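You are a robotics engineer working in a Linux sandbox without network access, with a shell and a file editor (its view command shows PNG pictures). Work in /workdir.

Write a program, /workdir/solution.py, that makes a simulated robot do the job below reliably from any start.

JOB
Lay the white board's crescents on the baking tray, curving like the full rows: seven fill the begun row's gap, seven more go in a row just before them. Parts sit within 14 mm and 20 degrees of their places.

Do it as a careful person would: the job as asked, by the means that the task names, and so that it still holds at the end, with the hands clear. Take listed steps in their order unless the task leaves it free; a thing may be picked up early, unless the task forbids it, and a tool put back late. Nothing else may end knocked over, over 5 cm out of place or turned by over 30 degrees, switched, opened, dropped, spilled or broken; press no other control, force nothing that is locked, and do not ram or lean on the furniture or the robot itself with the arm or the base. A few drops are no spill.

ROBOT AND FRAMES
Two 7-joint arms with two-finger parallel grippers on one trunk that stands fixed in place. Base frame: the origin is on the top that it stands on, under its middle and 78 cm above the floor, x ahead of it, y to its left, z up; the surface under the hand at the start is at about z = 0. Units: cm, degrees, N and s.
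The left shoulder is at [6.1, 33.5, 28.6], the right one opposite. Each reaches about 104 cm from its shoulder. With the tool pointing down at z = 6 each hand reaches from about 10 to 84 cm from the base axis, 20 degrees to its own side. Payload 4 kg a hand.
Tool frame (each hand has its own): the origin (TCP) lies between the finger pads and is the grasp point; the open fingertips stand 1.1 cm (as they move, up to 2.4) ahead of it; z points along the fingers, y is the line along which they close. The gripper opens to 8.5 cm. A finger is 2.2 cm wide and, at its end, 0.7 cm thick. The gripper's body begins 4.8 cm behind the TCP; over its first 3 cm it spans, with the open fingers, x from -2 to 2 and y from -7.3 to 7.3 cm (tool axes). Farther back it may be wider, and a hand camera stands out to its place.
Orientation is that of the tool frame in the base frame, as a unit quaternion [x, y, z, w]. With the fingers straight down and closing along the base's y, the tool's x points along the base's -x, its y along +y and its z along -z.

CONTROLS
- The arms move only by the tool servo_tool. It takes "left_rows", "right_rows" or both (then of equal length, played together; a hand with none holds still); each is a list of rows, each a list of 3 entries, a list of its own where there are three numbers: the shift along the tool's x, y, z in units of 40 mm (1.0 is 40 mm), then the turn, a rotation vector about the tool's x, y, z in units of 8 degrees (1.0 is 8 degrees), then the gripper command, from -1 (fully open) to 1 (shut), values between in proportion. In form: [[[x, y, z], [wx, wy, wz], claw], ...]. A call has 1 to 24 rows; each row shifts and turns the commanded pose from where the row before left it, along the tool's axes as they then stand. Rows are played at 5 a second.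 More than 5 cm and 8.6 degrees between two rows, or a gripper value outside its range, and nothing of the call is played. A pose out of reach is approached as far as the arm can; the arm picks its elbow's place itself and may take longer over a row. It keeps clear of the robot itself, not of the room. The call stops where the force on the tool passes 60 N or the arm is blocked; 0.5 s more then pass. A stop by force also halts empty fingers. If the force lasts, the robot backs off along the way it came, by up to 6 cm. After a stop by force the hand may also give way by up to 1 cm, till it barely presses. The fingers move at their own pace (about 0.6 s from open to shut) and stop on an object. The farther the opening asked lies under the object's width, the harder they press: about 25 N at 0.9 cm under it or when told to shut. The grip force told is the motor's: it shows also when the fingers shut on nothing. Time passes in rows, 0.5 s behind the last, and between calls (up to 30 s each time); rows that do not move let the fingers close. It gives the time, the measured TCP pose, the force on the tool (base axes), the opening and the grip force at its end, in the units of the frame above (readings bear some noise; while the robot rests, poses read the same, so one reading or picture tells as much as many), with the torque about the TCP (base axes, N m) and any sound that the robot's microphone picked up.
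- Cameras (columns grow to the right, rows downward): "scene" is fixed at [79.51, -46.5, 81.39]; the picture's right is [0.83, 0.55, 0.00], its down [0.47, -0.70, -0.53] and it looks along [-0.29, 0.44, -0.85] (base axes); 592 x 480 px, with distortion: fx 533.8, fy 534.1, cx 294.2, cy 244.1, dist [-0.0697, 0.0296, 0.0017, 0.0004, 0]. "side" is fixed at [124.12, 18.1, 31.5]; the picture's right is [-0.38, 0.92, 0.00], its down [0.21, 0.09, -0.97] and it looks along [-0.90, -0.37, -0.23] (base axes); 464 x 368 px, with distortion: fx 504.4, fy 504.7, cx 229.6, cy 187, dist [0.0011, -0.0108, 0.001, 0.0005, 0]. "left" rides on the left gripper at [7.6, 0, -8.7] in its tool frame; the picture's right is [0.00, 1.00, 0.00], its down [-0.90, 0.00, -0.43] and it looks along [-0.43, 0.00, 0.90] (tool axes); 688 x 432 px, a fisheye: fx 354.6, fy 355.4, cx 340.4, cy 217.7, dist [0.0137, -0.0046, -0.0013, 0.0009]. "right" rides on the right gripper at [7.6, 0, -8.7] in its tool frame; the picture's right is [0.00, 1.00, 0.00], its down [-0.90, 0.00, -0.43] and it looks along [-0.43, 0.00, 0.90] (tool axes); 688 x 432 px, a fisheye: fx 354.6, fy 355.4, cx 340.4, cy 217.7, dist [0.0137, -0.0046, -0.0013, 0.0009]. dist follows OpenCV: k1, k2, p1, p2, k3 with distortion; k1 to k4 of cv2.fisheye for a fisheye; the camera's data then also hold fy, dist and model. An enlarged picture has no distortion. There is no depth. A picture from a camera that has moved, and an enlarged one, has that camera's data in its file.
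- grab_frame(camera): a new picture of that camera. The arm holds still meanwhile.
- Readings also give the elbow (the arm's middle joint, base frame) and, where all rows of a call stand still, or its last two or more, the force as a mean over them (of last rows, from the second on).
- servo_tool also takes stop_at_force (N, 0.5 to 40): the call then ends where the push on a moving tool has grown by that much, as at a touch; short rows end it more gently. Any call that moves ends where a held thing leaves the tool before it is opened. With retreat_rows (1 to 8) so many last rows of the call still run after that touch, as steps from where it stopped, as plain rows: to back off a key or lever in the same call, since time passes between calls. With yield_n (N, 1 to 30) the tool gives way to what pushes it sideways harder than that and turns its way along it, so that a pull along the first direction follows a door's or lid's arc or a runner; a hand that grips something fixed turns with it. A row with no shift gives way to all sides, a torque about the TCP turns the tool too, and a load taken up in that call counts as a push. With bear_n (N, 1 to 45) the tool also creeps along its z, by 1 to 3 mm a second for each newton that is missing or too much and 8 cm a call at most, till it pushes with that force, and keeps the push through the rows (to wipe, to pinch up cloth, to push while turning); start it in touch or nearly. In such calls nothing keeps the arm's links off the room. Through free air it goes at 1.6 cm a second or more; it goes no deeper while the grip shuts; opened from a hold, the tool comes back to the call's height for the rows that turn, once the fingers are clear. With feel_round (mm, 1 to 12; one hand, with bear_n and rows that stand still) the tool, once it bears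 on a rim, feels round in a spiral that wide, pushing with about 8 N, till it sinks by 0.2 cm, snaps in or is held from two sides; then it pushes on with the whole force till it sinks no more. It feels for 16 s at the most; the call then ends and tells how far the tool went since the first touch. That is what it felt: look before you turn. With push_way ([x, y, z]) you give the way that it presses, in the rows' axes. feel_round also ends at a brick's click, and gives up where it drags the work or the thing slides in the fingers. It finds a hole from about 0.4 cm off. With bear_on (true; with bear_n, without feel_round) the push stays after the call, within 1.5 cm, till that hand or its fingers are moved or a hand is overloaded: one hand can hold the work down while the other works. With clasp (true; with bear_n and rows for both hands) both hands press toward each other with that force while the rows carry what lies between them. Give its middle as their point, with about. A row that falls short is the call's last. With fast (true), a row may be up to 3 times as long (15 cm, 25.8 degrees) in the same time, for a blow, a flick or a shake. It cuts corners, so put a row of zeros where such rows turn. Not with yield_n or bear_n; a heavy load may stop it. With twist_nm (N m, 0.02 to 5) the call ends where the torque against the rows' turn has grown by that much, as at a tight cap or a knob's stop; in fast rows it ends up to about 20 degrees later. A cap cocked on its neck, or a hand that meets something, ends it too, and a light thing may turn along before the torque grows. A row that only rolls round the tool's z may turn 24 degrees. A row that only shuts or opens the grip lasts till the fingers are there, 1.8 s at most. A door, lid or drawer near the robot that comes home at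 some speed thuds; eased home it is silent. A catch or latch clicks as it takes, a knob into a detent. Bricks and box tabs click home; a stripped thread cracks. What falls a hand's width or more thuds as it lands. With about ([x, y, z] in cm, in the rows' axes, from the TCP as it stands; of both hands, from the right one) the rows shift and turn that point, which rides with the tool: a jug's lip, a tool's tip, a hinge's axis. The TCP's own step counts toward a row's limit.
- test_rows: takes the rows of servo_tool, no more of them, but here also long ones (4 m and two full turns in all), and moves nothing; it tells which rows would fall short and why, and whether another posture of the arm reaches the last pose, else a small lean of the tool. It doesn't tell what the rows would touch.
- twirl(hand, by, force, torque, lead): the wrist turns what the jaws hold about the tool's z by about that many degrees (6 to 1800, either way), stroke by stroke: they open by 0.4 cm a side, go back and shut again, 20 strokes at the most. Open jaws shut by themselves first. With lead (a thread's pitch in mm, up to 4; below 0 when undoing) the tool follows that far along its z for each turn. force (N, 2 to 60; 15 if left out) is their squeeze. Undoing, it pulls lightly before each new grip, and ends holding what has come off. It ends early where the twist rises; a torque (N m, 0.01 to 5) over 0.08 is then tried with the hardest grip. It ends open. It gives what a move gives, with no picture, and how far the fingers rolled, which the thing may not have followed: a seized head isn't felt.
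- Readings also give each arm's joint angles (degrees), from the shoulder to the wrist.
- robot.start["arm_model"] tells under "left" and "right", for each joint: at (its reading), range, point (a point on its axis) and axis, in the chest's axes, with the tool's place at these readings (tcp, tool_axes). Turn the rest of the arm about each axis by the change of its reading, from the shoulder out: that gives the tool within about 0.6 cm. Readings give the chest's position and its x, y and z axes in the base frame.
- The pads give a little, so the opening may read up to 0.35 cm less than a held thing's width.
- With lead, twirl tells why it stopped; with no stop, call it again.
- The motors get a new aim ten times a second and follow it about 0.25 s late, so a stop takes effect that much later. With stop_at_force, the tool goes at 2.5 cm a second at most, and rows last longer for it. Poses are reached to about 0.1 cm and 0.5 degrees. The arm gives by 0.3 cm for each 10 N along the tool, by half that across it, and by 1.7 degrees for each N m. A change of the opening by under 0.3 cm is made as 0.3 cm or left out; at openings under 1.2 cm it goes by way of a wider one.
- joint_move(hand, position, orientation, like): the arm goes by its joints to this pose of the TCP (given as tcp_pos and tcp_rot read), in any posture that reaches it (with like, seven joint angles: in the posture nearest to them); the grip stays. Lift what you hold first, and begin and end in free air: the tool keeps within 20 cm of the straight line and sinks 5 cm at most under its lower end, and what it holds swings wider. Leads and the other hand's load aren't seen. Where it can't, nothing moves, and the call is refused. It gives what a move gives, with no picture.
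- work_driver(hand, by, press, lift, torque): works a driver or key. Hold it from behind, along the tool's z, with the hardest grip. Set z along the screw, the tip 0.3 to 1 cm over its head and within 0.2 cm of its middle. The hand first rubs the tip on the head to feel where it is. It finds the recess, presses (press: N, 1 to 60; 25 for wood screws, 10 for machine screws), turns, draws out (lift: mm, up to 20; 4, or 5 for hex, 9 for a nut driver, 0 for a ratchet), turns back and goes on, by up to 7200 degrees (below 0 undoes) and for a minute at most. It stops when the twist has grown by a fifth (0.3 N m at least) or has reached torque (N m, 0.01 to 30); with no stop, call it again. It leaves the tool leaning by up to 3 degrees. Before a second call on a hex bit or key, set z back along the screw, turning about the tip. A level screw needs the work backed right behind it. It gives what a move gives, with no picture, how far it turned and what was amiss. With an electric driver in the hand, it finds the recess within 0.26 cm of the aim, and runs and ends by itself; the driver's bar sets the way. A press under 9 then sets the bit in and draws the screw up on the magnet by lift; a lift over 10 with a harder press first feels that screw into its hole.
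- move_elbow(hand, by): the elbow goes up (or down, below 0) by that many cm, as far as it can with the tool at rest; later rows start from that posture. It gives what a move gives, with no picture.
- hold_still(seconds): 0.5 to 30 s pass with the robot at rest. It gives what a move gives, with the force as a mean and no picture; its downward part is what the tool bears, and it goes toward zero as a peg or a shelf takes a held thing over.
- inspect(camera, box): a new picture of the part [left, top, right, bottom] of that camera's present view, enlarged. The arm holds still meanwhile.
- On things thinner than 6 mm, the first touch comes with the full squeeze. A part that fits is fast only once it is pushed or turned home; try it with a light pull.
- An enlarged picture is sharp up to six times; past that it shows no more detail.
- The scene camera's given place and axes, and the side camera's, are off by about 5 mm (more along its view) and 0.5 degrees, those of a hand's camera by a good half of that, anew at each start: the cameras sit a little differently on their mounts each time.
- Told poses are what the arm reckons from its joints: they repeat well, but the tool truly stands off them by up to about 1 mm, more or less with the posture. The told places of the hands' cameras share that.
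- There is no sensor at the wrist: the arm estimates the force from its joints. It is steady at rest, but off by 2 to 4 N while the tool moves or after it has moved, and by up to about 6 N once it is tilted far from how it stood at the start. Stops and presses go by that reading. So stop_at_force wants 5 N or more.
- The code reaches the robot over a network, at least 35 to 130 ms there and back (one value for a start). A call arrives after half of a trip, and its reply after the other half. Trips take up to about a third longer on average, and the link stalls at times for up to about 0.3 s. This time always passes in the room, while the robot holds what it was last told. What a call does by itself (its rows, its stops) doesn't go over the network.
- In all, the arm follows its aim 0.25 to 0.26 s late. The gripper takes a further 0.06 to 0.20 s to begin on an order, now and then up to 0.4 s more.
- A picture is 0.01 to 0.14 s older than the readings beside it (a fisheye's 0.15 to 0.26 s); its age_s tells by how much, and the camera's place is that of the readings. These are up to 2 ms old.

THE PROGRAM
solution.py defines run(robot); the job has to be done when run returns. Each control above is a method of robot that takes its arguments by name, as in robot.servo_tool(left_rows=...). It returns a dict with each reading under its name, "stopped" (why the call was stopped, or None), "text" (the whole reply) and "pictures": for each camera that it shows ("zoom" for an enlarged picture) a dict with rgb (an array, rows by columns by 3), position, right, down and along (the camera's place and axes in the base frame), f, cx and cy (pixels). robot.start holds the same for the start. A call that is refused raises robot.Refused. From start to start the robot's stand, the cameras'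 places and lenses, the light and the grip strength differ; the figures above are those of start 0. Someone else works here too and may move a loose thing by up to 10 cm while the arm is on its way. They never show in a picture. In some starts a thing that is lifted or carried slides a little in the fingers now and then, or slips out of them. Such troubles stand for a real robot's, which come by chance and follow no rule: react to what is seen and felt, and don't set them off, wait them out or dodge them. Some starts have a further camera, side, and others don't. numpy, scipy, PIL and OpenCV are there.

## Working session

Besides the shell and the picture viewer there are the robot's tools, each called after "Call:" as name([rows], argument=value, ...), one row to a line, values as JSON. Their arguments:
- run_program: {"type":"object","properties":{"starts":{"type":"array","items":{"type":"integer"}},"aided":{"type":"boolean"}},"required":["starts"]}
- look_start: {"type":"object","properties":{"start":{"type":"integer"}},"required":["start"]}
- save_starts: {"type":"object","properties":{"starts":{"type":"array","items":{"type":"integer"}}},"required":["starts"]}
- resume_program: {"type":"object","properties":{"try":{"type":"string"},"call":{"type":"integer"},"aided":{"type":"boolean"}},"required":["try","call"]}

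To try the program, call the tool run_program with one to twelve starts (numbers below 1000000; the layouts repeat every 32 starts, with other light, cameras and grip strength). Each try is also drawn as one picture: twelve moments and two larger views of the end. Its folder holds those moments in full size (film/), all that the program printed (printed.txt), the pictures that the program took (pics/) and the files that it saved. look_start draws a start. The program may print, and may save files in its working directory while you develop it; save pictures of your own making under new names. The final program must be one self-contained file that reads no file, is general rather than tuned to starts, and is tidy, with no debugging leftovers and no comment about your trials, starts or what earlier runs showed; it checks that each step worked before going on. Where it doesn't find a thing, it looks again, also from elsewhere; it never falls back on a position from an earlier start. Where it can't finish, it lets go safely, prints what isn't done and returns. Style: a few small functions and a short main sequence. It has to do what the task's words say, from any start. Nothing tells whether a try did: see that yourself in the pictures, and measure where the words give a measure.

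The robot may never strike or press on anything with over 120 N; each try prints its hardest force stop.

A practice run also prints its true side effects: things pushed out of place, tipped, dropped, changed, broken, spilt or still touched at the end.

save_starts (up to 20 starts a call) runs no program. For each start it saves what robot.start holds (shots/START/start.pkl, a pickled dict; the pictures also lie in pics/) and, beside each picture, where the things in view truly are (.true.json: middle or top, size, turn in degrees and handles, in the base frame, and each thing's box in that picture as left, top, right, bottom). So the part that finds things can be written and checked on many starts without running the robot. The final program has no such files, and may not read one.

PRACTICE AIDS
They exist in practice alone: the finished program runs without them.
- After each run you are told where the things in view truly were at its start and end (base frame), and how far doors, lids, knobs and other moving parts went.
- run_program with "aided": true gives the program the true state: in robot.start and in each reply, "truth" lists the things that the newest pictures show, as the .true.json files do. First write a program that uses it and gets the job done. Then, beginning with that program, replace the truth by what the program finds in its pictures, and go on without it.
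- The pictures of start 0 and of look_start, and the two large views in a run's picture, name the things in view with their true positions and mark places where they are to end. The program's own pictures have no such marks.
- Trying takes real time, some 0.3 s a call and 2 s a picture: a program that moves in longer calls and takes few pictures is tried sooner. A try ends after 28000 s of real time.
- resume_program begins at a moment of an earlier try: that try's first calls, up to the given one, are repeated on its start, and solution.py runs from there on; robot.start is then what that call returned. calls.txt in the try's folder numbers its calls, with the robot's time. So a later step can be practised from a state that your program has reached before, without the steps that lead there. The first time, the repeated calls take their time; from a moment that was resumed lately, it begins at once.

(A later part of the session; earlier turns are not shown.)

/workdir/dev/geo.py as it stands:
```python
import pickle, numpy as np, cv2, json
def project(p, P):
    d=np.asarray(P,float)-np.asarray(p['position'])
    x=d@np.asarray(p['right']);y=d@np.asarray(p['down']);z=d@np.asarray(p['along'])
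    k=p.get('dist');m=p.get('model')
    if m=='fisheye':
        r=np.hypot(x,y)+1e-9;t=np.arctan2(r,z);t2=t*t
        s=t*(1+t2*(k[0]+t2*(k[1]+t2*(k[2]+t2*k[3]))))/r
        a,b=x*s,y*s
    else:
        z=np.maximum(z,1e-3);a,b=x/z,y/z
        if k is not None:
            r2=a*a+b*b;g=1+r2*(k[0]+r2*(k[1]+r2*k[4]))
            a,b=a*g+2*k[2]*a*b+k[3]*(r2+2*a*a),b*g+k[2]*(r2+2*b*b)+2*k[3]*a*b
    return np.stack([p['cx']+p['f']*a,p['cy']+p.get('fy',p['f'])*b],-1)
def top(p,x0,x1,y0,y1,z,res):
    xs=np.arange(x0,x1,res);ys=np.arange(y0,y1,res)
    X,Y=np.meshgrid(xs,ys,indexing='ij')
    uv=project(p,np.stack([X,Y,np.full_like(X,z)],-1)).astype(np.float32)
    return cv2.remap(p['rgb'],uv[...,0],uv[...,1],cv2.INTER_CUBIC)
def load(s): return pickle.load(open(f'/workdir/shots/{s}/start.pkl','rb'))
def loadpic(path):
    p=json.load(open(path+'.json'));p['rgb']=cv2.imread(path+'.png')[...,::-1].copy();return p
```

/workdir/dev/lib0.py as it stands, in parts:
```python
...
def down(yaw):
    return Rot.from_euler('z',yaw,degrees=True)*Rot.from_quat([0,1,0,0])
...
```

View /workdir/dev/t.png

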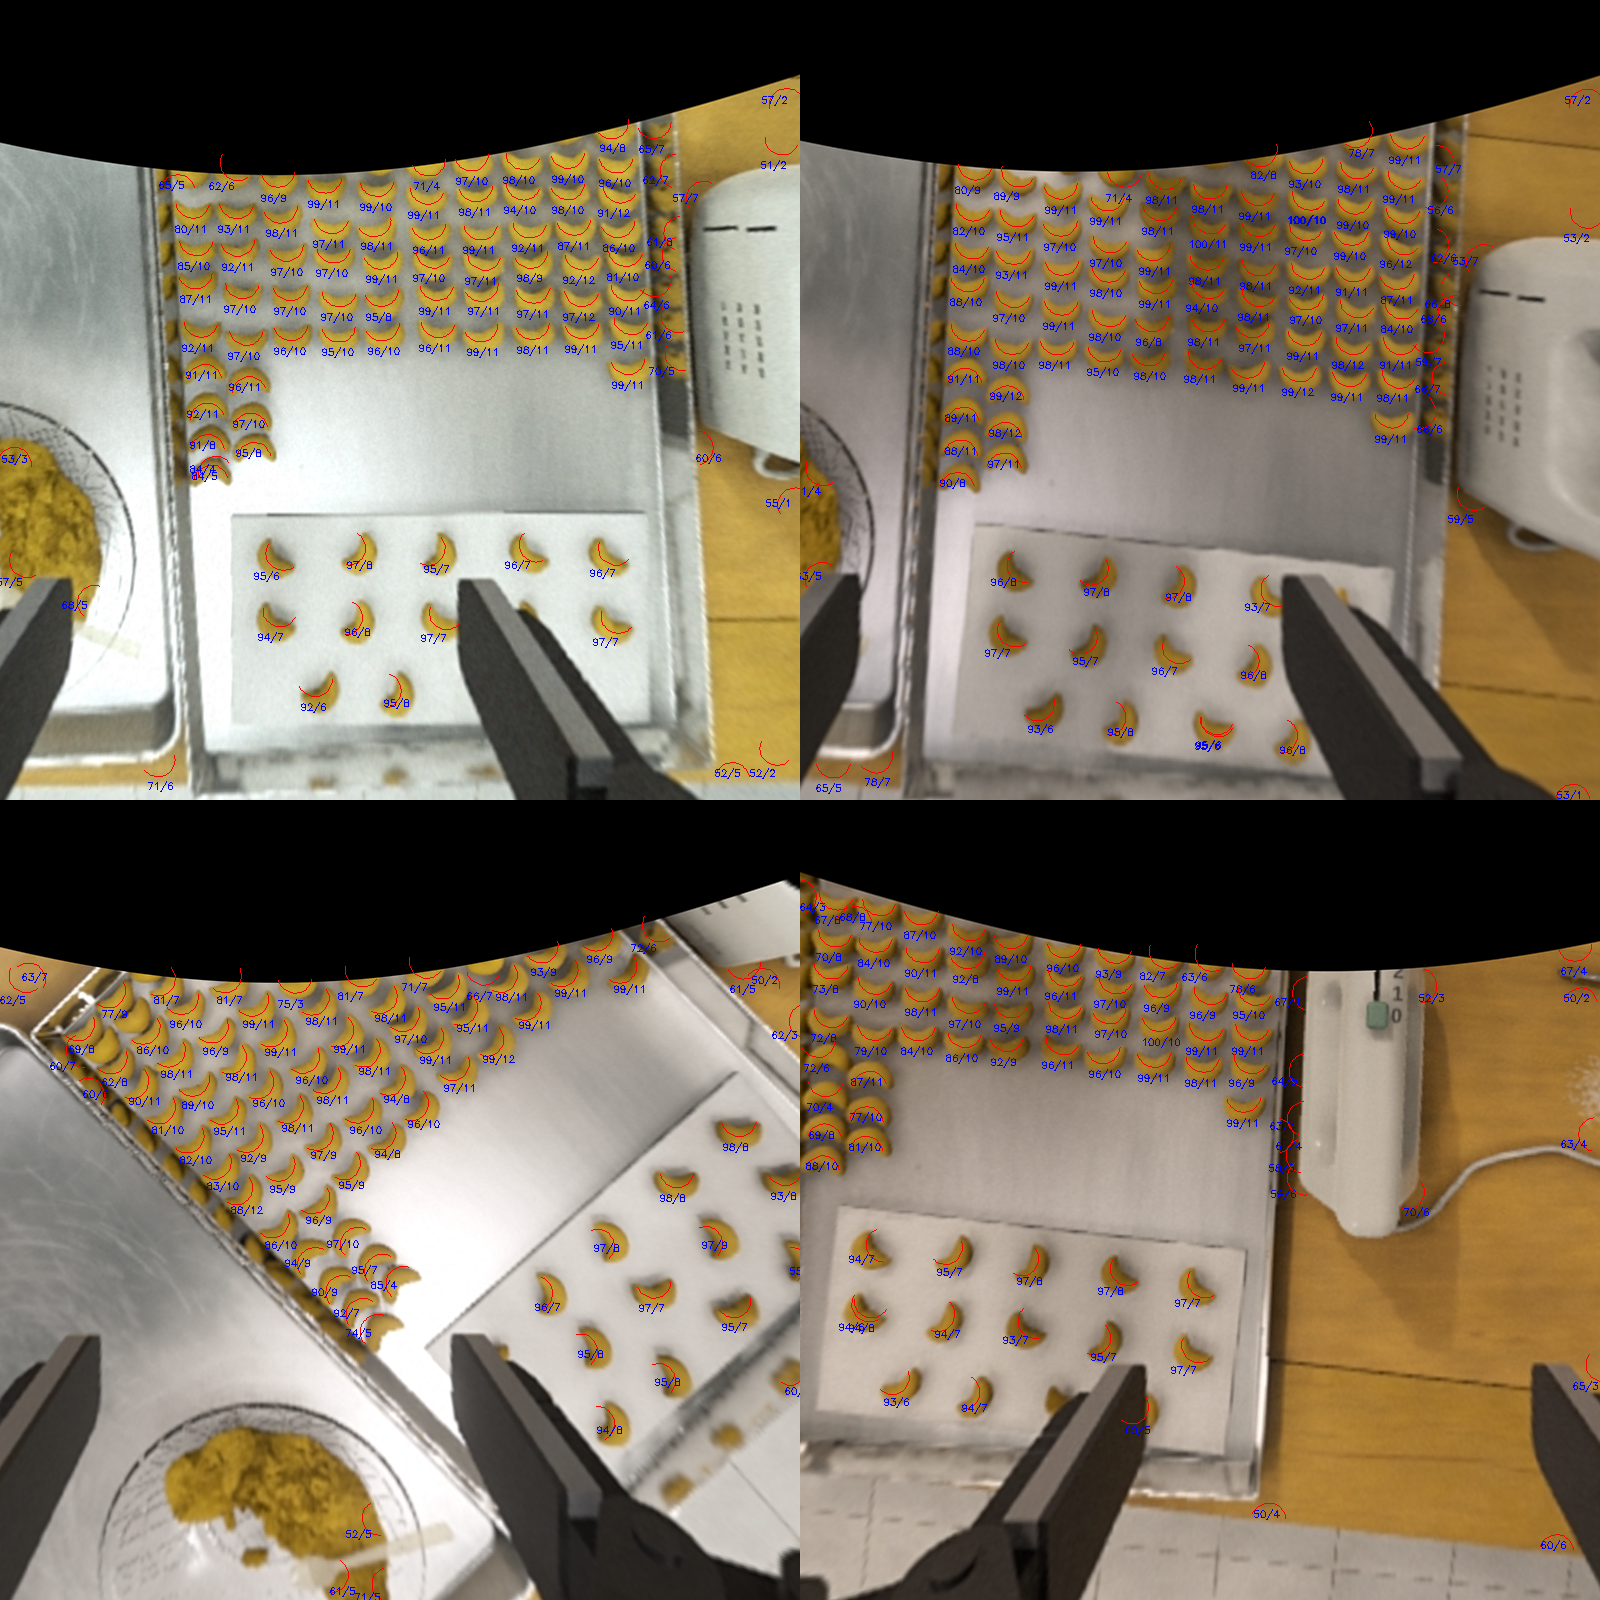

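```bash
cd /workdir; cat > dev/main.py <<'E'
"""Lay the board's crescents into the begun row's gap and into a row before it.

A crescent or a place is an array [x, y, z, heading]: its middle in the base frame (cm) and the
bearing (degrees) in which its belly points. All looking is done with the hand cameras.
"""
import cv2
import numpy as np
from scipy.optimize import least_squares, linear_sum_assignment
from scipy.sparse.csgraph import connected_components
from scipy.spatial.distance import cdist
from scipy.spatial.transform import Rotation

PER_ROW = 7
ROW_PITCH = 3.3                  # leaves room for a finger between two rows
ON_TRAY, ON_BOARD = 0.9, 1.4     # height of a lying crescent's middle
HALF_HEIGHT = 0.6

# A crescent's body is a chain of balls along an arc.
_ALONG = np.linspace(-1, 1, 21)
SPINE = np.c_[1.37 * np.cos(1.35 * _ALONG) - 1.2, 1.37 * np.sin(1.35 * _ALONG)]
GIRTH = 0.79 - 0.56 * _ALONG ** 2

TIP = 2.36                       # fingertips ahead of the TCP, jaws nearly shut
WRIST = 33.3                     # wrist behind the fingertips
REACH = 72.0                     # greatest distance from shoulder to wrist that is used
FINGER_WIDTH, FINGER_THICKNESS, WIDEST = 2.2, 0.7, 8.5
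CAMERA_OUT = 7.6
PICK_GAP, HELD_GAP, RELEASE_GAP = 2.8, 1.85, 2.3
LOOK_Z, CARRY_Z, SURVEY_Z = 7.0, 3.2, 25.0   # heights of the fingertips
PIXEL = 0.08                     # grain of the top views


class Trouble(Exception):
    """A step did not go as planned."""


# ---------------------------------------------------------------- geometry

def unit(angle):
    return np.array([np.cos(np.radians(angle)), np.sin(np.radians(angle))])


def bearing(vector):
    return np.degrees(np.arctan2(vector[1], vector[0]))


def wrap(angle):
    return (angle + 180) % 360 - 180


def axes_of(heading):
    return np.array([unit(heading), unit(heading + 90)])


def apart(these, those):
    """Level distances between two lists of things."""
    return cdist(np.atleast_2d(these)[:, :2], np.atleast_2d(those)[:, :2])


def spine(crescent):
    flat = crescent[:2] + SPINE @ axes_of(crescent[3])
    return np.c_[flat, np.full(len(flat), crescent[2])]


def clearance(points, crescent):
    """Level distance of each point from a crescent's outline, below 0 inside it."""
    return (apart(points, spine(crescent)) - GIRTH).min(1)


def distinct(crescents):
    """The crescents without those that repeat an earlier one."""
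    repeats = np.tril(apart(crescents, crescents) < 1.2, -1).any(1)
    return crescents[~repeats]


# ---------------------------------------------------------------- seeing

def square(half):
    n = int(half / PIXEL)
    return np.moveaxis(np.mgrid[-n:n + 1, -n:n + 1], 0, -1) * PIXEL


def stencil(heading):
    """A filter that answers 1 to a crescent of this heading with bare ground round it."""
    grid = square(2.6)
    away = clearance(grid.reshape(-1, 2), np.array([0, 0, 0, heading])).reshape(grid.shape[:2])
    body, ring = away < -0.08, (away > 0.18) & (away < 0.5)
    return (body / body.sum() - ring / ring.sum()).astype(np.float32)


HEADINGS = np.arange(0, 360, 15)
STENCILS = [stencil(heading) for heading in HEADINGS]


def dough_map(rgb):
    """Above 0.5 where the picture has the colour of dough, whatever the light."""
    rgb = cv2.GaussianBlur(rgb.astype(np.float32), (0, 0), 0.7)
    top, low = rgb.max(-1), rgb.min(-1)
    neutral = rgb[(low > 0.65 * top) & (top > 60) & (top < 240)]
    if len(neutral):
        cast = np.median(neutral, axis=0)
        rgb *= cast.mean() / cast
    warm = rgb[..., :2].mean(-1)
    yellow = warm - rgb[..., 2]
    sure = yellow * (yellow > 0.45 * (warm + 12))
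    peak = cv2.dilate(sure, np.ones((5, 5)))
    return np.where(peak > 0, np.maximum(yellow / (peak + 1e-3), 0.55 * (yellow > 0.55 * (warm + 12))), 0).astype(np.float32)


class View:
    """A hand camera's picture; mount (shift and turn) corrects the camera's told place."""

    def __init__(self, picture, mount=np.zeros(6)):
        self.picture = picture
        self.told_axes = np.array([picture[key] for key in ("right", "down", "along")]).T
        self.eye, self.axes = self.camera(mount)
        self.dough = dough_map(picture["rgb"])

    def camera(self, mount):
        return (self.picture["position"] + self.told_axes @ mount[:3],
                self.told_axes @ Rotation.from_rotvec(mount[3:]).as_matrix())

    def pixels(self, points):
        lens = self.picture
        x, y, z = np.moveaxis((points - self.eye) @ self.axes, -1, 0)
        radius = np.hypot(x, y) + 1e-9
        angle = np.arctan2(radius, z)
        scale = angle * np.polyval([*lens["dist"][::-1], 1], angle ** 2) / radius
        return np.stack([lens["cx"] + lens["f"] * scale * x, lens["cy"] + lens["fy"] * scale * y], -1)

    def top_view(self, middle, half):
        """A level grid of points round middle, and which of them look like dough."""
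        grid = square(half)
        points = np.dstack([grid, np.zeros(grid.shape[:2])]) + middle[:3]
        seen = cv2.remap(self.dough, self.pixels(points).astype(np.float32), None, cv2.INTER_LINEAR)
        return points, (seen > 0.5).astype(np.uint8)

    def crescents(self, middle, half, least=0.8):
        """The crescents round middle, taken to lie at its height, the best match first."""
        points, dough = self.top_view(middle, half + 2.6)
        scores = np.array([cv2.filter2D(dough, cv2.CV_32F, kernel) for kernel in STENCILS])
        best = scores.max(0)
        peaks = (best > least) & (best == cv2.dilate(best, np.ones((25, 25))))
        peaks &= np.abs(points - middle[:3]).max(-1) < half
        rim = cv2.morphologyEx(dough, cv2.MORPH_GRADIENT, np.ones((2, 2))) > 0
        outline = points[rim] - [PIXEL / 2, PIXEL / 2, 0]
        guesses = np.c_[points[peaks], HEADINGS[scores[:, peaks].argmax(0)]][np.argsort(-best[peaks])]
        return np.reshape([self.fit(guess, outline) for guess in distinct(guesses)], (-1, 4))

    def fit(self, guess, outline):
        """Shift and turn a guessed crescent until the sight lines of its outline graze it."""
        outline = outline[apart(outline, guess)[:, 0] < 3]
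        rays = outline[clearance(outline, guess) < 0.7] - self.eye
        rays /= np.linalg.norm(rays, axis=1, keepdims=True)

        def misses(change):
            balls = spine(guess + [change[0], change[1], 0, change[2]]) - self.eye
            miss = np.sqrt(np.abs((balls ** 2).sum(1) - (rays @ balls.T) ** 2)) - GIRTH
            return np.r_[miss.min(1) - change[3], change[3]]

        change = least_squares(misses, np.zeros(4), loss="cauchy", f_scale=0.1, x_scale=[1, 1, 50, 1], max_nfev=15).x
        return guess + [change[0], change[1], 0, change[2]]


def fit_mount(views, middle):
    """The camera mount with which several views agree on where the tray's crescents lie."""
    sightings = [view.crescents(middle, 12) for view in views]
    pairs = []
    for a in range(len(views)):
        for b in range(a):
            i, j = np.nonzero(apart(sightings[a], sightings[b]) < 1.4)
            pairs.append(((views[a], sightings[a][i]), (views[b], sightings[b][j])))
    if sum(len(first[1]) for first, _ in pairs) < 15:
        raise Trouble("too few crescents in sight to calibrate the camera")

    def spots(view, crescents, mount):
        eye, axes = view.camera(mount)
        rays = (crescents[:, :3] - view.eye) @ view.axes @ axes.T
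        return (eye + rays * (middle[2] - eye[2]) / rays[:, 2:])[:, :2].ravel()

    def misses(mount):
        errors = [spots(*first, mount) - spots(*second, mount) for first, second in pairs]
        return np.concatenate(errors + [0.15 * mount[:3], 10 * mount[3:]])

    result = least_squares(misses, np.zeros(6), loss="soft_l1", f_scale=0.05)
    if np.median(np.abs(result.fun)) > 0.1:
        raise Trouble("the calibration views disagree")
    return result.x


def triangulate(views, sightings):
    """The crescent that was sighted in two views, with its height."""
    rays = [sighting[:3] - view.eye for view, sighting in zip(views, sightings)]
    scales = np.linalg.lstsq(np.c_[rays[0], -rays[1]], views[1].eye - views[0].eye, rcond=None)[0]
    z = views[1].eye[2] + scales[1] * rays[1][2]
    level = min((ON_TRAY, ON_BOARD), key=lambda height: abs(height - z))
    if z < ON_BOARD + 0.3:
        z = level
    return np.r_[views[1].eye + rays[1] * (z - views[1].eye[2]) / rays[1][2], sightings[1][3]]


class Tray:
    """The rows on the tray and the places to be filled, worked out from the crescents in sight."""

    def __init__(self, crescents):
        if len(crescents) < 20:
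            raise Trouble("the rows on the tray are not in sight")
        groups = connected_components(apart(crescents, crescents) < 4.7)[1]
        self.rows = rows = crescents[groups == np.bincount(groups).argmax()]
        alike = np.abs(wrap(rows[:, 3, None] - rows[:, 3])) < 25
        usual = alike[alike.sum(1).argmax()]
        heading = bearing(unit(rows[usual, 3]).sum(1))
        ahead, across = axes_of(heading) @ rows[:, :2].T
        covered = ((np.abs(across - across[:, None]) < 1.9) & (ahead > ahead[:, None])).any(1)
        front = np.median(ahead[~covered])
        begun = np.flatnonzero(np.abs(ahead - front - 2.9) < 1.4)
        begun = begun[np.argsort(across[begun])]
        if len(begun) < 2 or abs(np.diff(across[begun]).max() / (PER_ROW + 1) - 3.85) > 0.3:
            raise Trouble("the begun row's gap is not in sight")
        widest = np.diff(across[begun]).argmax()
        right, left = rows[begun[widest:widest + 2], :2]
        self.heading = bearing(left - right) - 90
        self.middle = (left + right) / 2
        self.half_width = np.linalg.norm(left - right) / 2 + 4
        gap = np.linspace(left, right, PER_ROW + 2)[1:-1]
        spots = np.r_[gap + 0.15 * unit(self.heading), (gap + (0.15 + ROW_PITCH) * unit(self.heading))[::-1]]
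        self.places = np.c_[spots, np.tile([ON_TRAY, self.heading], (len(spots), 1))]

    def point(self, ahead, across, z):
        """The base-frame point so far from the gap's middle."""
        return np.r_[self.middle + [ahead, across] @ axes_of(self.heading), z]

    def offsets(self, things):
        """How far things lie ahead of the gap's middle, and to its left."""
        return axes_of(self.heading) @ (things[..., :2] - self.middle).T


# ---------------------------------------------------------------- moving

class Hand:
    """One arm, steered by the point between its fingertips and the yaw of the downward tool."""

    def __init__(self, robot, side):
        self.robot, self.side = robot, side
        self.sign = 1 if side == "left" else -1
        self.shoulder = np.add(robot.start["chest position"], robot.start["arm_model"][side]["point"][1])
        self.reply = robot.start
        self.mount = None
        self.gap = WIDEST
        self.at_work = False
        self.anchor()

    def read(self, name):
        return np.array(self.reply[f"{self.side}_{name}"])

    def anchor(self):
        """Take the measured pose as the commanded one."""
        self.position, self.rotation = self.read("tcp_pos"), Rotation.from_quat(self.read("tcp_rot"))
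        self.tip = self.position + self.rotation.apply([0, 0, TIP])
        self.yaw = bearing(self.rotation.apply([-1, 0, 0]))

    def twist(self, tip, yaw):
        """The wrist's turn from 0 to 360 degrees; it cannot pass the ends."""
        return (yaw - bearing(tip[:2] - self.shoulder[:2])) % 360

    def lean(self, tip):
        """By how many degrees the tool has to point outward to reach this point."""
        leans = np.arange(0, 45, 0.1)
        out, up = np.linalg.norm(tip[:2] - self.shoulder[:2]), tip[2] - self.shoulder[2]
        span = np.hypot(out - WRIST * np.sin(np.radians(leans)), up + WRIST * np.cos(np.radians(leans)))
        return leans[np.argmax(span <= max(REACH, span.min()))]

    def pose(self, tip, yaw):
        hinge = np.r_[unit(bearing(tip[:2] - self.shoulder[:2]) - 90), 0]
        rotation = (Rotation.from_rotvec(hinge * self.lean(tip), degrees=True)
                    * Rotation.from_euler("yz", [180, yaw], degrees=True))
        return tip - rotation.apply([0, 0, TIP]), rotation

    def claw(self):
        return float(1 - 2 * self.gap / WIDEST)

    def rows_to(self, tip, yaw, count):
        position, rotation, rows = self.position, self.rotation, []
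        twists = np.linspace(self.twist(self.tip, self.yaw), self.twist(tip, yaw), count + 1)
        for point, twist in zip(np.linspace(self.tip, tip, count + 1)[1:], twists[1:]):
            goal, turned = self.pose(point, twist + bearing(point[:2] - self.shoulder[:2]))
            shift, turn = rotation.inv().apply(goal - position), (rotation.inv() * turned).as_rotvec(degrees=True)
            rows.append([(shift / 4).tolist(), (turn / 8).tolist(), self.claw()])
            position, rotation = goal, turned
        return rows

    def play(self, rows, **options):
        for first in range(0, len(rows), 24):
            self.reply = self.robot.servo_tool(**{f"{self.side}_rows": rows[first:first + 24]}, **options)
            if self.reply["stopped"]:
                self.anchor()
                raise Trouble(self.reply["stopped"])

    def still(self):
        return [[[0, 0, 0], [0, 0, 0], self.claw()]]

    def move(self, tip, yaw, step=4.0, **options):
        """Go straight to a pose, by step cm a row at most, and check the arrival."""
        tip = np.array(tip[:3], float)
        count = int(max(np.linalg.norm(tip - self.tip) / step,
                        abs(self.twist(tip, yaw) - self.twist(self.tip, self.yaw)) / 8)) + 1
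        while max(np.linalg.norm(part) for row in self.rows_to(tip, yaw, count) for part in row[:2]) > 1.05:
            count += 1 + count // 8
        self.play(self.rows_to(tip, yaw, count) + self.still(), **options)
        self.tip, self.yaw = tip, yaw
        self.position, self.rotation = self.pose(tip, yaw)
        shift = self.read("tcp_pos") - self.position
        turn = (self.rotation.inv() * Rotation.from_quat(self.read("tcp_rot"))).as_rotvec()
        if np.linalg.norm(shift) > 0.5 or np.linalg.norm(turn) > 0.05:
            self.anchor()
            raise Trouble(f"the {self.side} hand fell short of its pose")
        self.position = self.position + 0.3 * shift
        self.rotation = self.rotation * Rotation.from_rotvec(0.3 * turn)

    def rise(self, z, step=4.0):
        if self.tip[2] < z:
            self.move([*self.tip[:2], z], self.yaw, step)

    def swing(self, tip, yaw):
        """Go through high, free air by the joints, ending with the elbow up."""
        position, rotation = self.pose(tip, yaw)
        azimuth = bearing(tip[:2] - self.shoulder[:2])
        like = [-self.sign * azimuth, 30, 0, 75, 0, 75, -self.sign * (self.twist(tip, yaw) - 180)]
        self.reply = self.robot.joint_move(hand=self.side, position=position.tolist(),
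                                           orientation=rotation.as_quat().tolist(), like=[float(q) for q in like])
        self.anchor()

    def park(self):
        self.rise(SURVEY_Z)
        self.swing(np.array([38.0, self.sign * 48, 33]), 90)
        self.at_work = False

    def grip(self, gap):
        self.gap = gap
        self.play(self.still() * 2)

    def holding(self):
        return self.read("gripper_force") > 1.0

    def look(self):
        picture = self.robot.grab_frame(camera=self.side)["pictures"][self.side]
        return View(picture) if self.mount is None else View(picture, self.mount)


def call_in(hand, hands, tray):
    """Let this hand alone work over the tray, with its camera calibrated."""
    for other in hands:
        if other is not hand and other.at_work:
            other.park()
    if not hand.at_work:
        hand.rise(SURVEY_Z)
        hand.swing(tray.point(0, 0, SURVEY_Z + 3), tray.heading + 90)
        hand.at_work = True
    if hand.mount is None:
        views = []
        for turn, ahead, z in ((150, -7, 14), (90, -5, 7), (45, -3, 7), (135, -5, 5)):
            hand.move(tray.point(ahead, 0, z), tray.heading + turn)
            views.append(hand.look())
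        hand.mount = fit_mount(views, tray.point(-5, -4, ON_TRAY))


# ---------------------------------------------------------------- the job

def find_tray(robot, hands):
    """A first, rough fix on the rows."""
    seen = np.zeros((0, 4))
    views = [View(robot.start["pictures"][hand.side]) for hand in hands]
    for view in views:
        seen = distinct(np.r_[seen, view.crescents(np.r_[view.eye[:2] + [12, 0], ON_TRAY], 36)])
    return Tray(seen)


def survey(hand, tray):
    """All crescents on the tray and the board, each from the view that has it most nearly below."""
    hand.rise(LOOK_Z)
    found, slants = [], []
    for across in (-8, 8):
        hand.move(tray.point(11, across, SURVEY_Z), tray.heading + 90)
        view = hand.look()
        seen = view.crescents(tray.point(11, 0, ON_TRAY), 26, least=0.7)
        found.append(seen)
        slants.append(apart(seen, view.eye[:2] + 7 * unit(tray.heading + 90))[:, 0])
    return distinct(np.concatenate(found)[np.argsort(np.concatenate(slants))])


def take_stock(tray, crescents):
    """The crescents still to be laid, and the places still to be filled."""
    ahead, across = tray.offsets(crescents)
    crescents = crescents[(ahead > -1.6) & (np.abs(across) < tray.half_width)]
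    crescents = crescents[apart(crescents, tray.rows).min(1) > 0.8]
    sits = (apart(crescents, tray.places) < 0.7) & (np.abs(wrap(crescents[:, 3, None] - tray.places[:, 3])) < 12)
    return crescents[~sits.any(1)], tray.places[~sits.any(0)]


def choose_grip(hands, tray, crescent, place):
    """The hand, and its yaw against the crescent's heading, that suit both the pick and the place."""
    def cost(option):
        hand, turn = option
        total = 4 * (not hand.at_work) + 3 * (turn < 0)
        for spot in (crescent, place):
            twist = hand.twist(spot, spot[3] + turn)
            camera = spot[:2] - CAMERA_OUT * unit(spot[3] + turn)
            total += 2 * hand.lean(spot) + 10 * max(0, abs(twist - 180) - 162)
            total += 20 * max(0, abs(tray.offsets(camera)[1]) - tray.half_width + 1)
        return total

    return min(((hand, turn) for hand in hands for turn in (90, -90)), key=cost)


def locate(hand, crescent, yaw):
    """Look at a crescent from beside it and from above it."""
    aside = unit(yaw + 90) * 5.5 * np.sign(unit(yaw + 90) @ (hand.shoulder[:2] - crescent[:2]))
    views, sightings = [], []
    for offset in (aside, 0):
        hand.move([*(crescent[:2] + offset), LOOK_Z], yaw)
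        views.append(hand.look())
        seen = views[-1].crescents(np.r_[crescent[:2], ON_BOARD], 1.5, least=0.6)
        if not len(seen) or abs(wrap(seen[0, 3] - crescent[3])) > 25:
            raise Trouble("a crescent is no longer where it was")
        crescent = seen[0]
        sightings.append(crescent)
    return triangulate(views, sightings)


def tip_height(hand, crescent, yaw):
    """The height of the fingertips at which their lowest corner just clears the ground."""
    up = np.abs(hand.pose(crescent[:3], yaw)[1].as_matrix()[2])
    return crescent[2] - HALF_HEIGHT + 0.17 + up[0] * FINGER_WIDTH / 2 + up[1] * (PICK_GAP / 2 + 0.35)


def pick(hand, crescent, turn):
    """Take a crescent across its belly, no harder than soft dough bears; give its middle's height over the tips."""
    yaw = crescent[3] + turn
    z = tip_height(hand, crescent, yaw)
    hand.move([*crescent[:2], crescent[2] + 1.6], yaw)
    hand.move([*crescent[:2], z], yaw, step=0.6)
    for gap in (2.0, 1.68, 1.36):
        hand.grip(gap)
        if hand.read("gripper_force") > 1.3:
            break
    hand.rise(CARRY_Z, step=1.0)
    if not hand.holding():
        raise Trouble("the grip missed")
    return crescent[2] - z


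def lay(hand, place, turn, rise):
    """Carry the held crescent to its place, see how it sits in the fingers, and set it down."""
    yaw = place[3] + turn
    hand.move([*(place[:2] + 3.5 * unit(place[3])), CARRY_Z], yaw, step=3.0)
    view = hand.look()
    held = view.crescents(hand.tip + [0, 0, rise], 1.3, least=0.5)
    if not hand.holding() or not len(held):
        raise Trouble("the crescent has slipped out")
    offset, slew = held[0, :2] - hand.tip[:2], wrap(held[0, 3] - place[3])
    print("   in hand", np.round(axes_of(place[3]) @ offset, 2), round(slew, 1))
    spot = place[:2] - unit(yaw) * (offset @ unit(yaw))
    yaw -= np.clip(slew, -10, 10)
    hand.move([*spot, 2.2], yaw)
    hand.move([*spot, place[2] - rise + 0.05 + max(0, rise - 0.4)], yaw, step=0.6)
    hand.grip(RELEASE_GAP)
    hand.rise(2.4, step=0.7)


def transfer(hands, tray, crescent, place):
    hand, turn = choose_grip(hands, tray, crescent, place)
    call_in(hand, hands, tray)
    hand.rise(LOOK_Z)
    hand.gap = PICK_GAP
    crescent = locate(hand, crescent, crescent[3] + turn)
    print(hand.side, turn, np.round(crescent, 2), "->", np.round(place, 2), "lean", hand.lean(crescent))
    rise = pick(hand, crescent, turn)
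    lay(hand, place, turn, rise)
    hand.rise(LOOK_Z)
    laid = hand.look().crescents(place, 1.5, least=0.6)
    if not len(laid) or apart(laid[0], place)[0, 0] > 0.7 or abs(wrap(laid[0, 3] - place[3])) > 12:
        raise Trouble("a crescent does not sit in its place")
    print("   laid", np.round(laid[0] - place, 2))


def fill(hands, tray, loose, empty):
    """Fill the empty places in their order."""
    for first in (True, False):
        row = np.array([place for place in empty if (tray.offsets(place)[0] < ROW_PITCH / 2) == first])
        if not len(row) or not len(loose):
            continue
        cost = apart(row, loose) ** 2 + 60 * tray.offsets(loose)[0]
        places, crescents = linear_sum_assignment(cost)
        for i, j in zip(places, crescents):
            transfer(hands, tray, loose[j], row[i])
        loose = np.delete(loose, crescents, axis=0)


def run(robot):
    hands = [Hand(robot, "left"), Hand(robot, "right")]
    tray = find_tray(robot, hands)
    hand = min(hands, key=lambda hand: np.linalg.norm(hand.shoulder[:2] - tray.middle))
    for other in hands:
        other.at_work = other is not hand
    call_in(hand, hands, tray)
    crescents = survey(hand, tray)
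    tray = Tray(crescents)
    for _ in range(6):
        loose, empty = take_stock(tray, crescents)
        print(len(loose), "loose,", len(empty), "empty")
        if not len(loose) or not len(empty):
            break
        try:
            fill(hands, tray, loose, empty)
        except Trouble as trouble:
            print("trouble:", trouble)
        hand = next(hand for hand in hands if hand.at_work)
        hand.gap = PICK_GAP
        crescents = survey(hand, tray)
E
cat > dev/log.py <<'E'


# ======== development logging only ========
import pickle as _pk
_run = run
class _Log:
    def __init__(s, r):
        s._r = r; s.start = r.start; s.Refused = r.Refused; s.n = 0; s.f = open('log.txt', 'w'); s.prev = {}
    def __getattr__(s, name):
        def call(**kw):
            s.n += 1
            r = getattr(s._r, name)(**kw)
            h = 'left' if ('left_rows' in kw or kw.get('hand') == 'left' or kw.get('camera') == 'left') else 'right'
            if h + '_tcp_pos' in r and name != 'grab_frame':
                print(s.n, name, h, len(kw.get(h + '_rows', [])), 't', r['time_s'], r[h + '_tcp_pos'], 'F', r[h + '_contact_force'], 'gap', r[h + '_finger_gap'], 'gf', r[h + '_gripper_force'], 'q', np.round(r[h + '_joint angles']).astype(int).tolist(), 'ez', r[h + '_elbow'][2], r['stopped'] or '', [l for l in r['text'].split('\n') if 'sound' in l or 'hear' in l] or '', file=s.f)
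            else:
                t = [tuple(x['centre']) + (x['yaw'], x['tilt']) for x in r.get('truth') or [] if x['name'] == 'shaped crescent']
                print(s.n, name, h, 'new truth:', [x for x in t if x not in s.prev], file=s.f)
                s.prev.update({x: 1 for x in t})
            s.f.flush()
            return r
        return call
def run(robot):
    lg = _Log(robot)
    import builtins
    def p(*a):
        builtins.print('[%d]' % lg.n, *a); builtins.print('   >>', *a, file=lg.f)
    globals()['print'] = lambda *a, **k: builtins.print(*a, **k) if k else p(*a)
    fm = fit_mount
    def fm2(*a):
        m = fm(*a); print('mount', np.round(m[:3], 2), np.round(np.degrees(m[3:]), 2)); return m
    globals()['fit_mount'] = fm2
    _run(lg)
E
cat > dev/t_rough.py <<'E'
import sys,time;sys.path.insert(0,'dev')
from geo import load,json
from main import *
class R: pass
for s in range(32):
    r=R();r.start=load(s);t=time.time()
    hands=[Hand(r,'left'),Hand(r,'right')]
    try:
        tray=find_tray(r,hands)
        tr=json.load(open(f'shots/{s}/pics/000_scene.true.json'))['things']
        c=np.array([x['centre']+[x['yaw']] for x in tr if x['name']=='shaped crescent'])
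        print(s,len(tray.rows),tray.middle.round(2),round(tray.heading,1),round(tray.half_width,2),np.round(tray.offsets(c[:,:2].mean(0)),2),round(wrap(c[0,3]-tray.heading),1),round(time.time()-t,1))
    except Trouble as e: print(s,e)
E
python3 dev/t_rough.py
```

```text
0 68 [ 49.45 -13.74] 1.3 19.52 [19.22 -0.02] 36.7 2.5
1 98 [ 53.73 -22.38] 2.6 20.08 [19.49 -0.63] 35.4 2.6
2 51 [44.49 -6.6 ] -0.1 19.46 [19.31 -0.09] 37.1 2.2
3 75 [48.56  0.15] -2.0 19.45 [19.28  0.36] 37.0 2.8
4 78 [ 51.13 -14.74] -1.7 19.66 [19.47  0.23] 37.7 2.4
5 47 [ 43.48 -16.78] -0.6 19.38 [19.34 -0.72] 36.6 2.1
6 69 [ 48.57 -11.1 ] -1.6 19.52 [19.45 -0.12] 36.6 2.3
7 49 [ 45.33 -15.09] -3.8 19.44 [19.4  -0.08] 37.8 2.1
8 68 [ 46.14 -25.33] -6.1 19.72 [19.55 -0.18] 37.1 2.3
9 71 [ 49.11 -14.87] 2.5 19.37 [ 1.958e+01 -1.000e-02] 37.5 2.6
10 43 [ 42.44 -15.44] 2.7 19.51 [19.2  -0.05] 37.3 2.1
11 36 [ 46.59 -18.15] 6.0 19.58 [19.62  0.06] 37.0 2.0
12 91 [ 53.36 -20.93] -0.7 19.6 [19.56  0.41] 37.7 2.4
13 50 [ 49.89 -23.91] -5.9 19.61 [19.42 -0.4 ] 36.9 2.1
14 59 [ 47.96 -17.23] -4.2 19.36 [19.33 -0.04] 37.2 2.2
15 74 [48.54 -7.81] -3.8 19.45 [19.93 -0.24] 36.8 3.5
16 62 [46.28 -3.69] 3.6 19.59 [19.52  0.15] 37.4 2.5
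17 57 [44.01  1.71] 1.7 19.55 [19.54  0.12] 38.3 2.3
18 42 [ 41.49 -16.47] 7.6 19.58 [19.48 -0.54] 37.4 2.0
19 43 [ 43.25 -12.49] 4.2 19.07 [19.75  0.11] 37.8 2.2
20 90 [ 53.57 -25.11] -3.0 19.58 [1.935e+01 1.000e-02] 37.0 2.5
21 74 [50.36 -6.4 ] 42.0 19.39 [19.36 -0.41] 37.0 2.3
22 67 [46.69 -3.98] 7.0 19.3 [19.42 -0.02] 37.0 2.3
23 the begun row's gap is not in sight
24 65 [ 51.87 -22.39] -3.2 19.79 [19.71  0.04] 36.2 2.2
25 88 [ 51.69 -21.06] -1.5 19.55 [19.52  0.53] 38.5 2.4
26 53 [ 47.53 -22.57] -4.7 19.41 [19.65  0.06] 37.7 2.2
27 61 [48.73  1.39] -5.3 19.36 [19.72 -0.02] 37.3 2.4
28 64 [47.43 -6.7 ] -0.5 19.29 [19.36 -0.36] 36.5 2.4
29 85 [ 47.53 -24.88] -5.1 19.63 [19.71 -0.1 ] 37.1 2.6
30 57 [49.93  2.48] -6.2 19.56 [19.78  0.18] 38.2 2.5
31 65 [46.63 -4.46] -1.2 19.62 [19.39  0.07] 38.2 2.5
```

```bash
cd /workdir; cat dev/main.py dev/log.py > solution.py
```

```text
(no output)
```

Call:
run_program(starts=[0], aided=true)

```text
start 0: the program ran to its end; ended at 394 s after 315 calls; force stops 0; side effects: none; picture: runs/008_start0/film.png
truly, at the start (base frame, cm): shaped crescent middle [63.9, -26.8, 1.4], turned 38.0 degrees; shaped crescent middle [63.5, -19.8, 1.4], turned 138.0 degrees; shaped crescent middle [63.5, -13.4, 1.4], turned 150.0 degrees; shaped crescent middle [63.5, -6.6, 1.4], turned 42.0 degrees; shaped crescent middle [63.7, -0.2, 1.4], turned 42.0 degrees; shaped crescent middle [69.0, -26.8, 1.4], turned 46.0 degrees; shaped crescent middle [69.0, -20.0, 1.4], turned 143.0 degrees; shaped crescent middle [68.9, -13.6, 1.4], turned 52.0 degrees; shaped crescent middle [69.0, -6.8, 1.4], turned 150.0 degrees; shaped crescent middle [69.1, 0.1, 1.4], turned 52.0 degrees; shaped crescent middle [74.6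, -22.9, 1.4], turned 122.0 degrees; shaped crescent middle [74.7, -16.8, 1.4], turned 146.0 degrees; shaped crescent middle [74.3, -9.7, 1.4], turned 69.0 degrees; shaped crescent middle [74.6, -3.1, 1.4], turned 144.0 degrees; mixer speed slider middle [41.2, 10.5, 15.4], slid to 0.0 (shut 0.0, open 2.4); hand mixer middle [44.1, 10.8, 7.5], turned 94.0 degrees
truly, at the end (base frame, cm): shaped crescent middle [49.7, -25.1, 0.9], turned 95.0 degrees; shaped crescent middle [49.5, -17.4, 0.9], turned 87.0 degrees; shaped crescent middle [49.3, -13.5, 0.9], turned 87.0 degrees; shaped crescent middle [49.2, -9.8, 0.9], turned 85.0 degrees; shaped crescent middle [49.2, -1.9, 0.9], turned 87.0 degrees; shaped crescent middle [53.1, -25.1, 0.9], turned 83.0 degrees; shaped crescent middle [49.6, -21.3, 0.9], turned 87.0 degrees; shaped crescent middle [52.7, -13.4, 0.9], turned 86.0 degrees; shaped crescent middle [49.2, -5.8, 0.9], turned 87.0 degrees; shaped crescent middle [52.4, -1.8, 0.9], turned 87.0 degrees; shaped crescent middle [53.0, -21.1, 0.9], turned 88.0 degrees; shaped crescent middle [52.9, -17.3, 0.9], turned 87.0 degrees; shaped crescent middle [52.5, -9.6, 0.9], turned 87.0 degrees; shaped crescent middle [52.5, -5.7, 0.9], turned 86.0 degrees; mixer speed slider middle [41.2, 10.5, 15.4], slid to 0.0 (shut 0.0, open 2.4); dough crescent middle [49.1, 1.9, 0.9]
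truly, parts that move: mixer speed slider slides from 0 (shut) to 24 (open) mm: 0 at the start, 0 to 0 on the way, 0 at the end
.    1.71]
[68] right -90 [ 64.67 -10.68   0.9  304.71] -> [49.39 -9.76  0.9   1.55] lean 0.0
[71] trouble: stopped in row 2 (right hand): the held thing left the tool; the commanded pose is now the measured one
[76] 13 loose, 12 empty
[80] right -90 [ 64.94 -10.57   1.4  307.82] -> [49.39 -9.76  0.9   1.55] lean 0.0
[87]    in hand [ 0.03 -0.02] 0.8
[93]    laid [-0.02 -0.05  0.    0.11]
[97] right 90 [ 63.88 -13.61   1.4   65.91] -> [ 49.49 -13.63   0.9    1.55] lean 0.0
[104]    in hand [ 0.01 -0.07] 1.0
[110]    laid [-0.07  0.1   0.    1.79]
[114] right 90 [ 63.57 -19.76   0.9   53.89] -> [ 49.6  -17.5    0.9    1.55] lean 0.0
[120] trouble: the crescent has slipped out
[125] 11 loose, 10 empty
[130] right 90 [ 57.75 -16.93   0.9  215.07] -> [ 49.6  -17.5    0.9    1.55] lean 0.0
[135] trouble: the grip missed
[141] 11 loose, 10 empty
[145] right 90 [ 55.04 -19.74   0.9   79.07] -> [ 49.6  -17.5    0.9    1.55] lean 0.0
[152]    in hand [ 0.02 -0.1 ] 0.1
[158]    laid [-0.07  0.    0.    1.51]
[162] right 90 [ 69.3  -20.19   1.4   58.62] -> [ 49.7  -21.37   0.9    1.55] lean 0.0
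[169]    in hand [-0.03 -0.02] 1.0
[175]    laid [0.02 0.08 0.   1.4 ]
[179] right -90 [ 64.21 -27.16   1.4  314.67] -> [ 49.81 -25.24   0.9    1.55] lean 0.0
[186]    in hand [-0.03 -0.32] -13.4
[192]    laid [-0.    0.25  0.   10.  ]
[196] right -90 [ 69.32 -27.19   1.4  321.75] -> [ 53.11 -25.15   0.9    1.55] lean 0.0
[203]    in hand [-0.08 -0.09] 2.8
[209]    laid [ 0.09  0.08  0.   -3.23]
[213] right 90 [ 74.75 -23.03   0.9   36.96] -> [ 53.   -21.28   0.9    1.55] lean 0.0
[220]    in hand [-0.05 -0.44] -4.9
[226]    laid [0.13 0.06 0.   2.31]
[230] right 90 [ 75.35 -16.74   0.9   61.9 ] -> [ 52.9  -17.41   0.9    1.55] lean 0.0
[237]    in hand [-0.02 -0.03] 1.4
[243]    laid [ 0.06 -0.    0.    0.33]
[247] right 90 [ 69.55 -13.86   1.4  328.83] -> [ 52.79 -13.54   0.9    1.55] lean 0.0
[254]    in hand [-0.   -0.09] 1.3
[260]    laid [0.06 0.06 0.   0.24]
[264] right 90 [ 75.13  -9.53   0.9  345.27] -> [52.69 -9.67  0.9   1.55] lean 2.9000000000000004
[271]    in hand [-0.09 -0.48] -6.2
[277]    laid [-0.03  0.    0.    1.44]
[281] right 90 [75.36 -3.01  0.9  61.27] -> [52.58 -5.8   0.9   1.55] lean 7.4
[288]    in hand [ 0.  -0.2] -2.3
[294]    laid [0.07 0.   0.   0.51]
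[298] right 90 [ 7.0170e+01 -7.0000e-02  9.0000e-01  3.2933e+02] -> [52.48 -1.94  0.9   1.55] lean 1.5
[305]    in hand [-0.07 -0.6 ] -6.4
[311]    laid [0.1  0.11 0.   1.49]
[315] 1 loose, 0 empty
```

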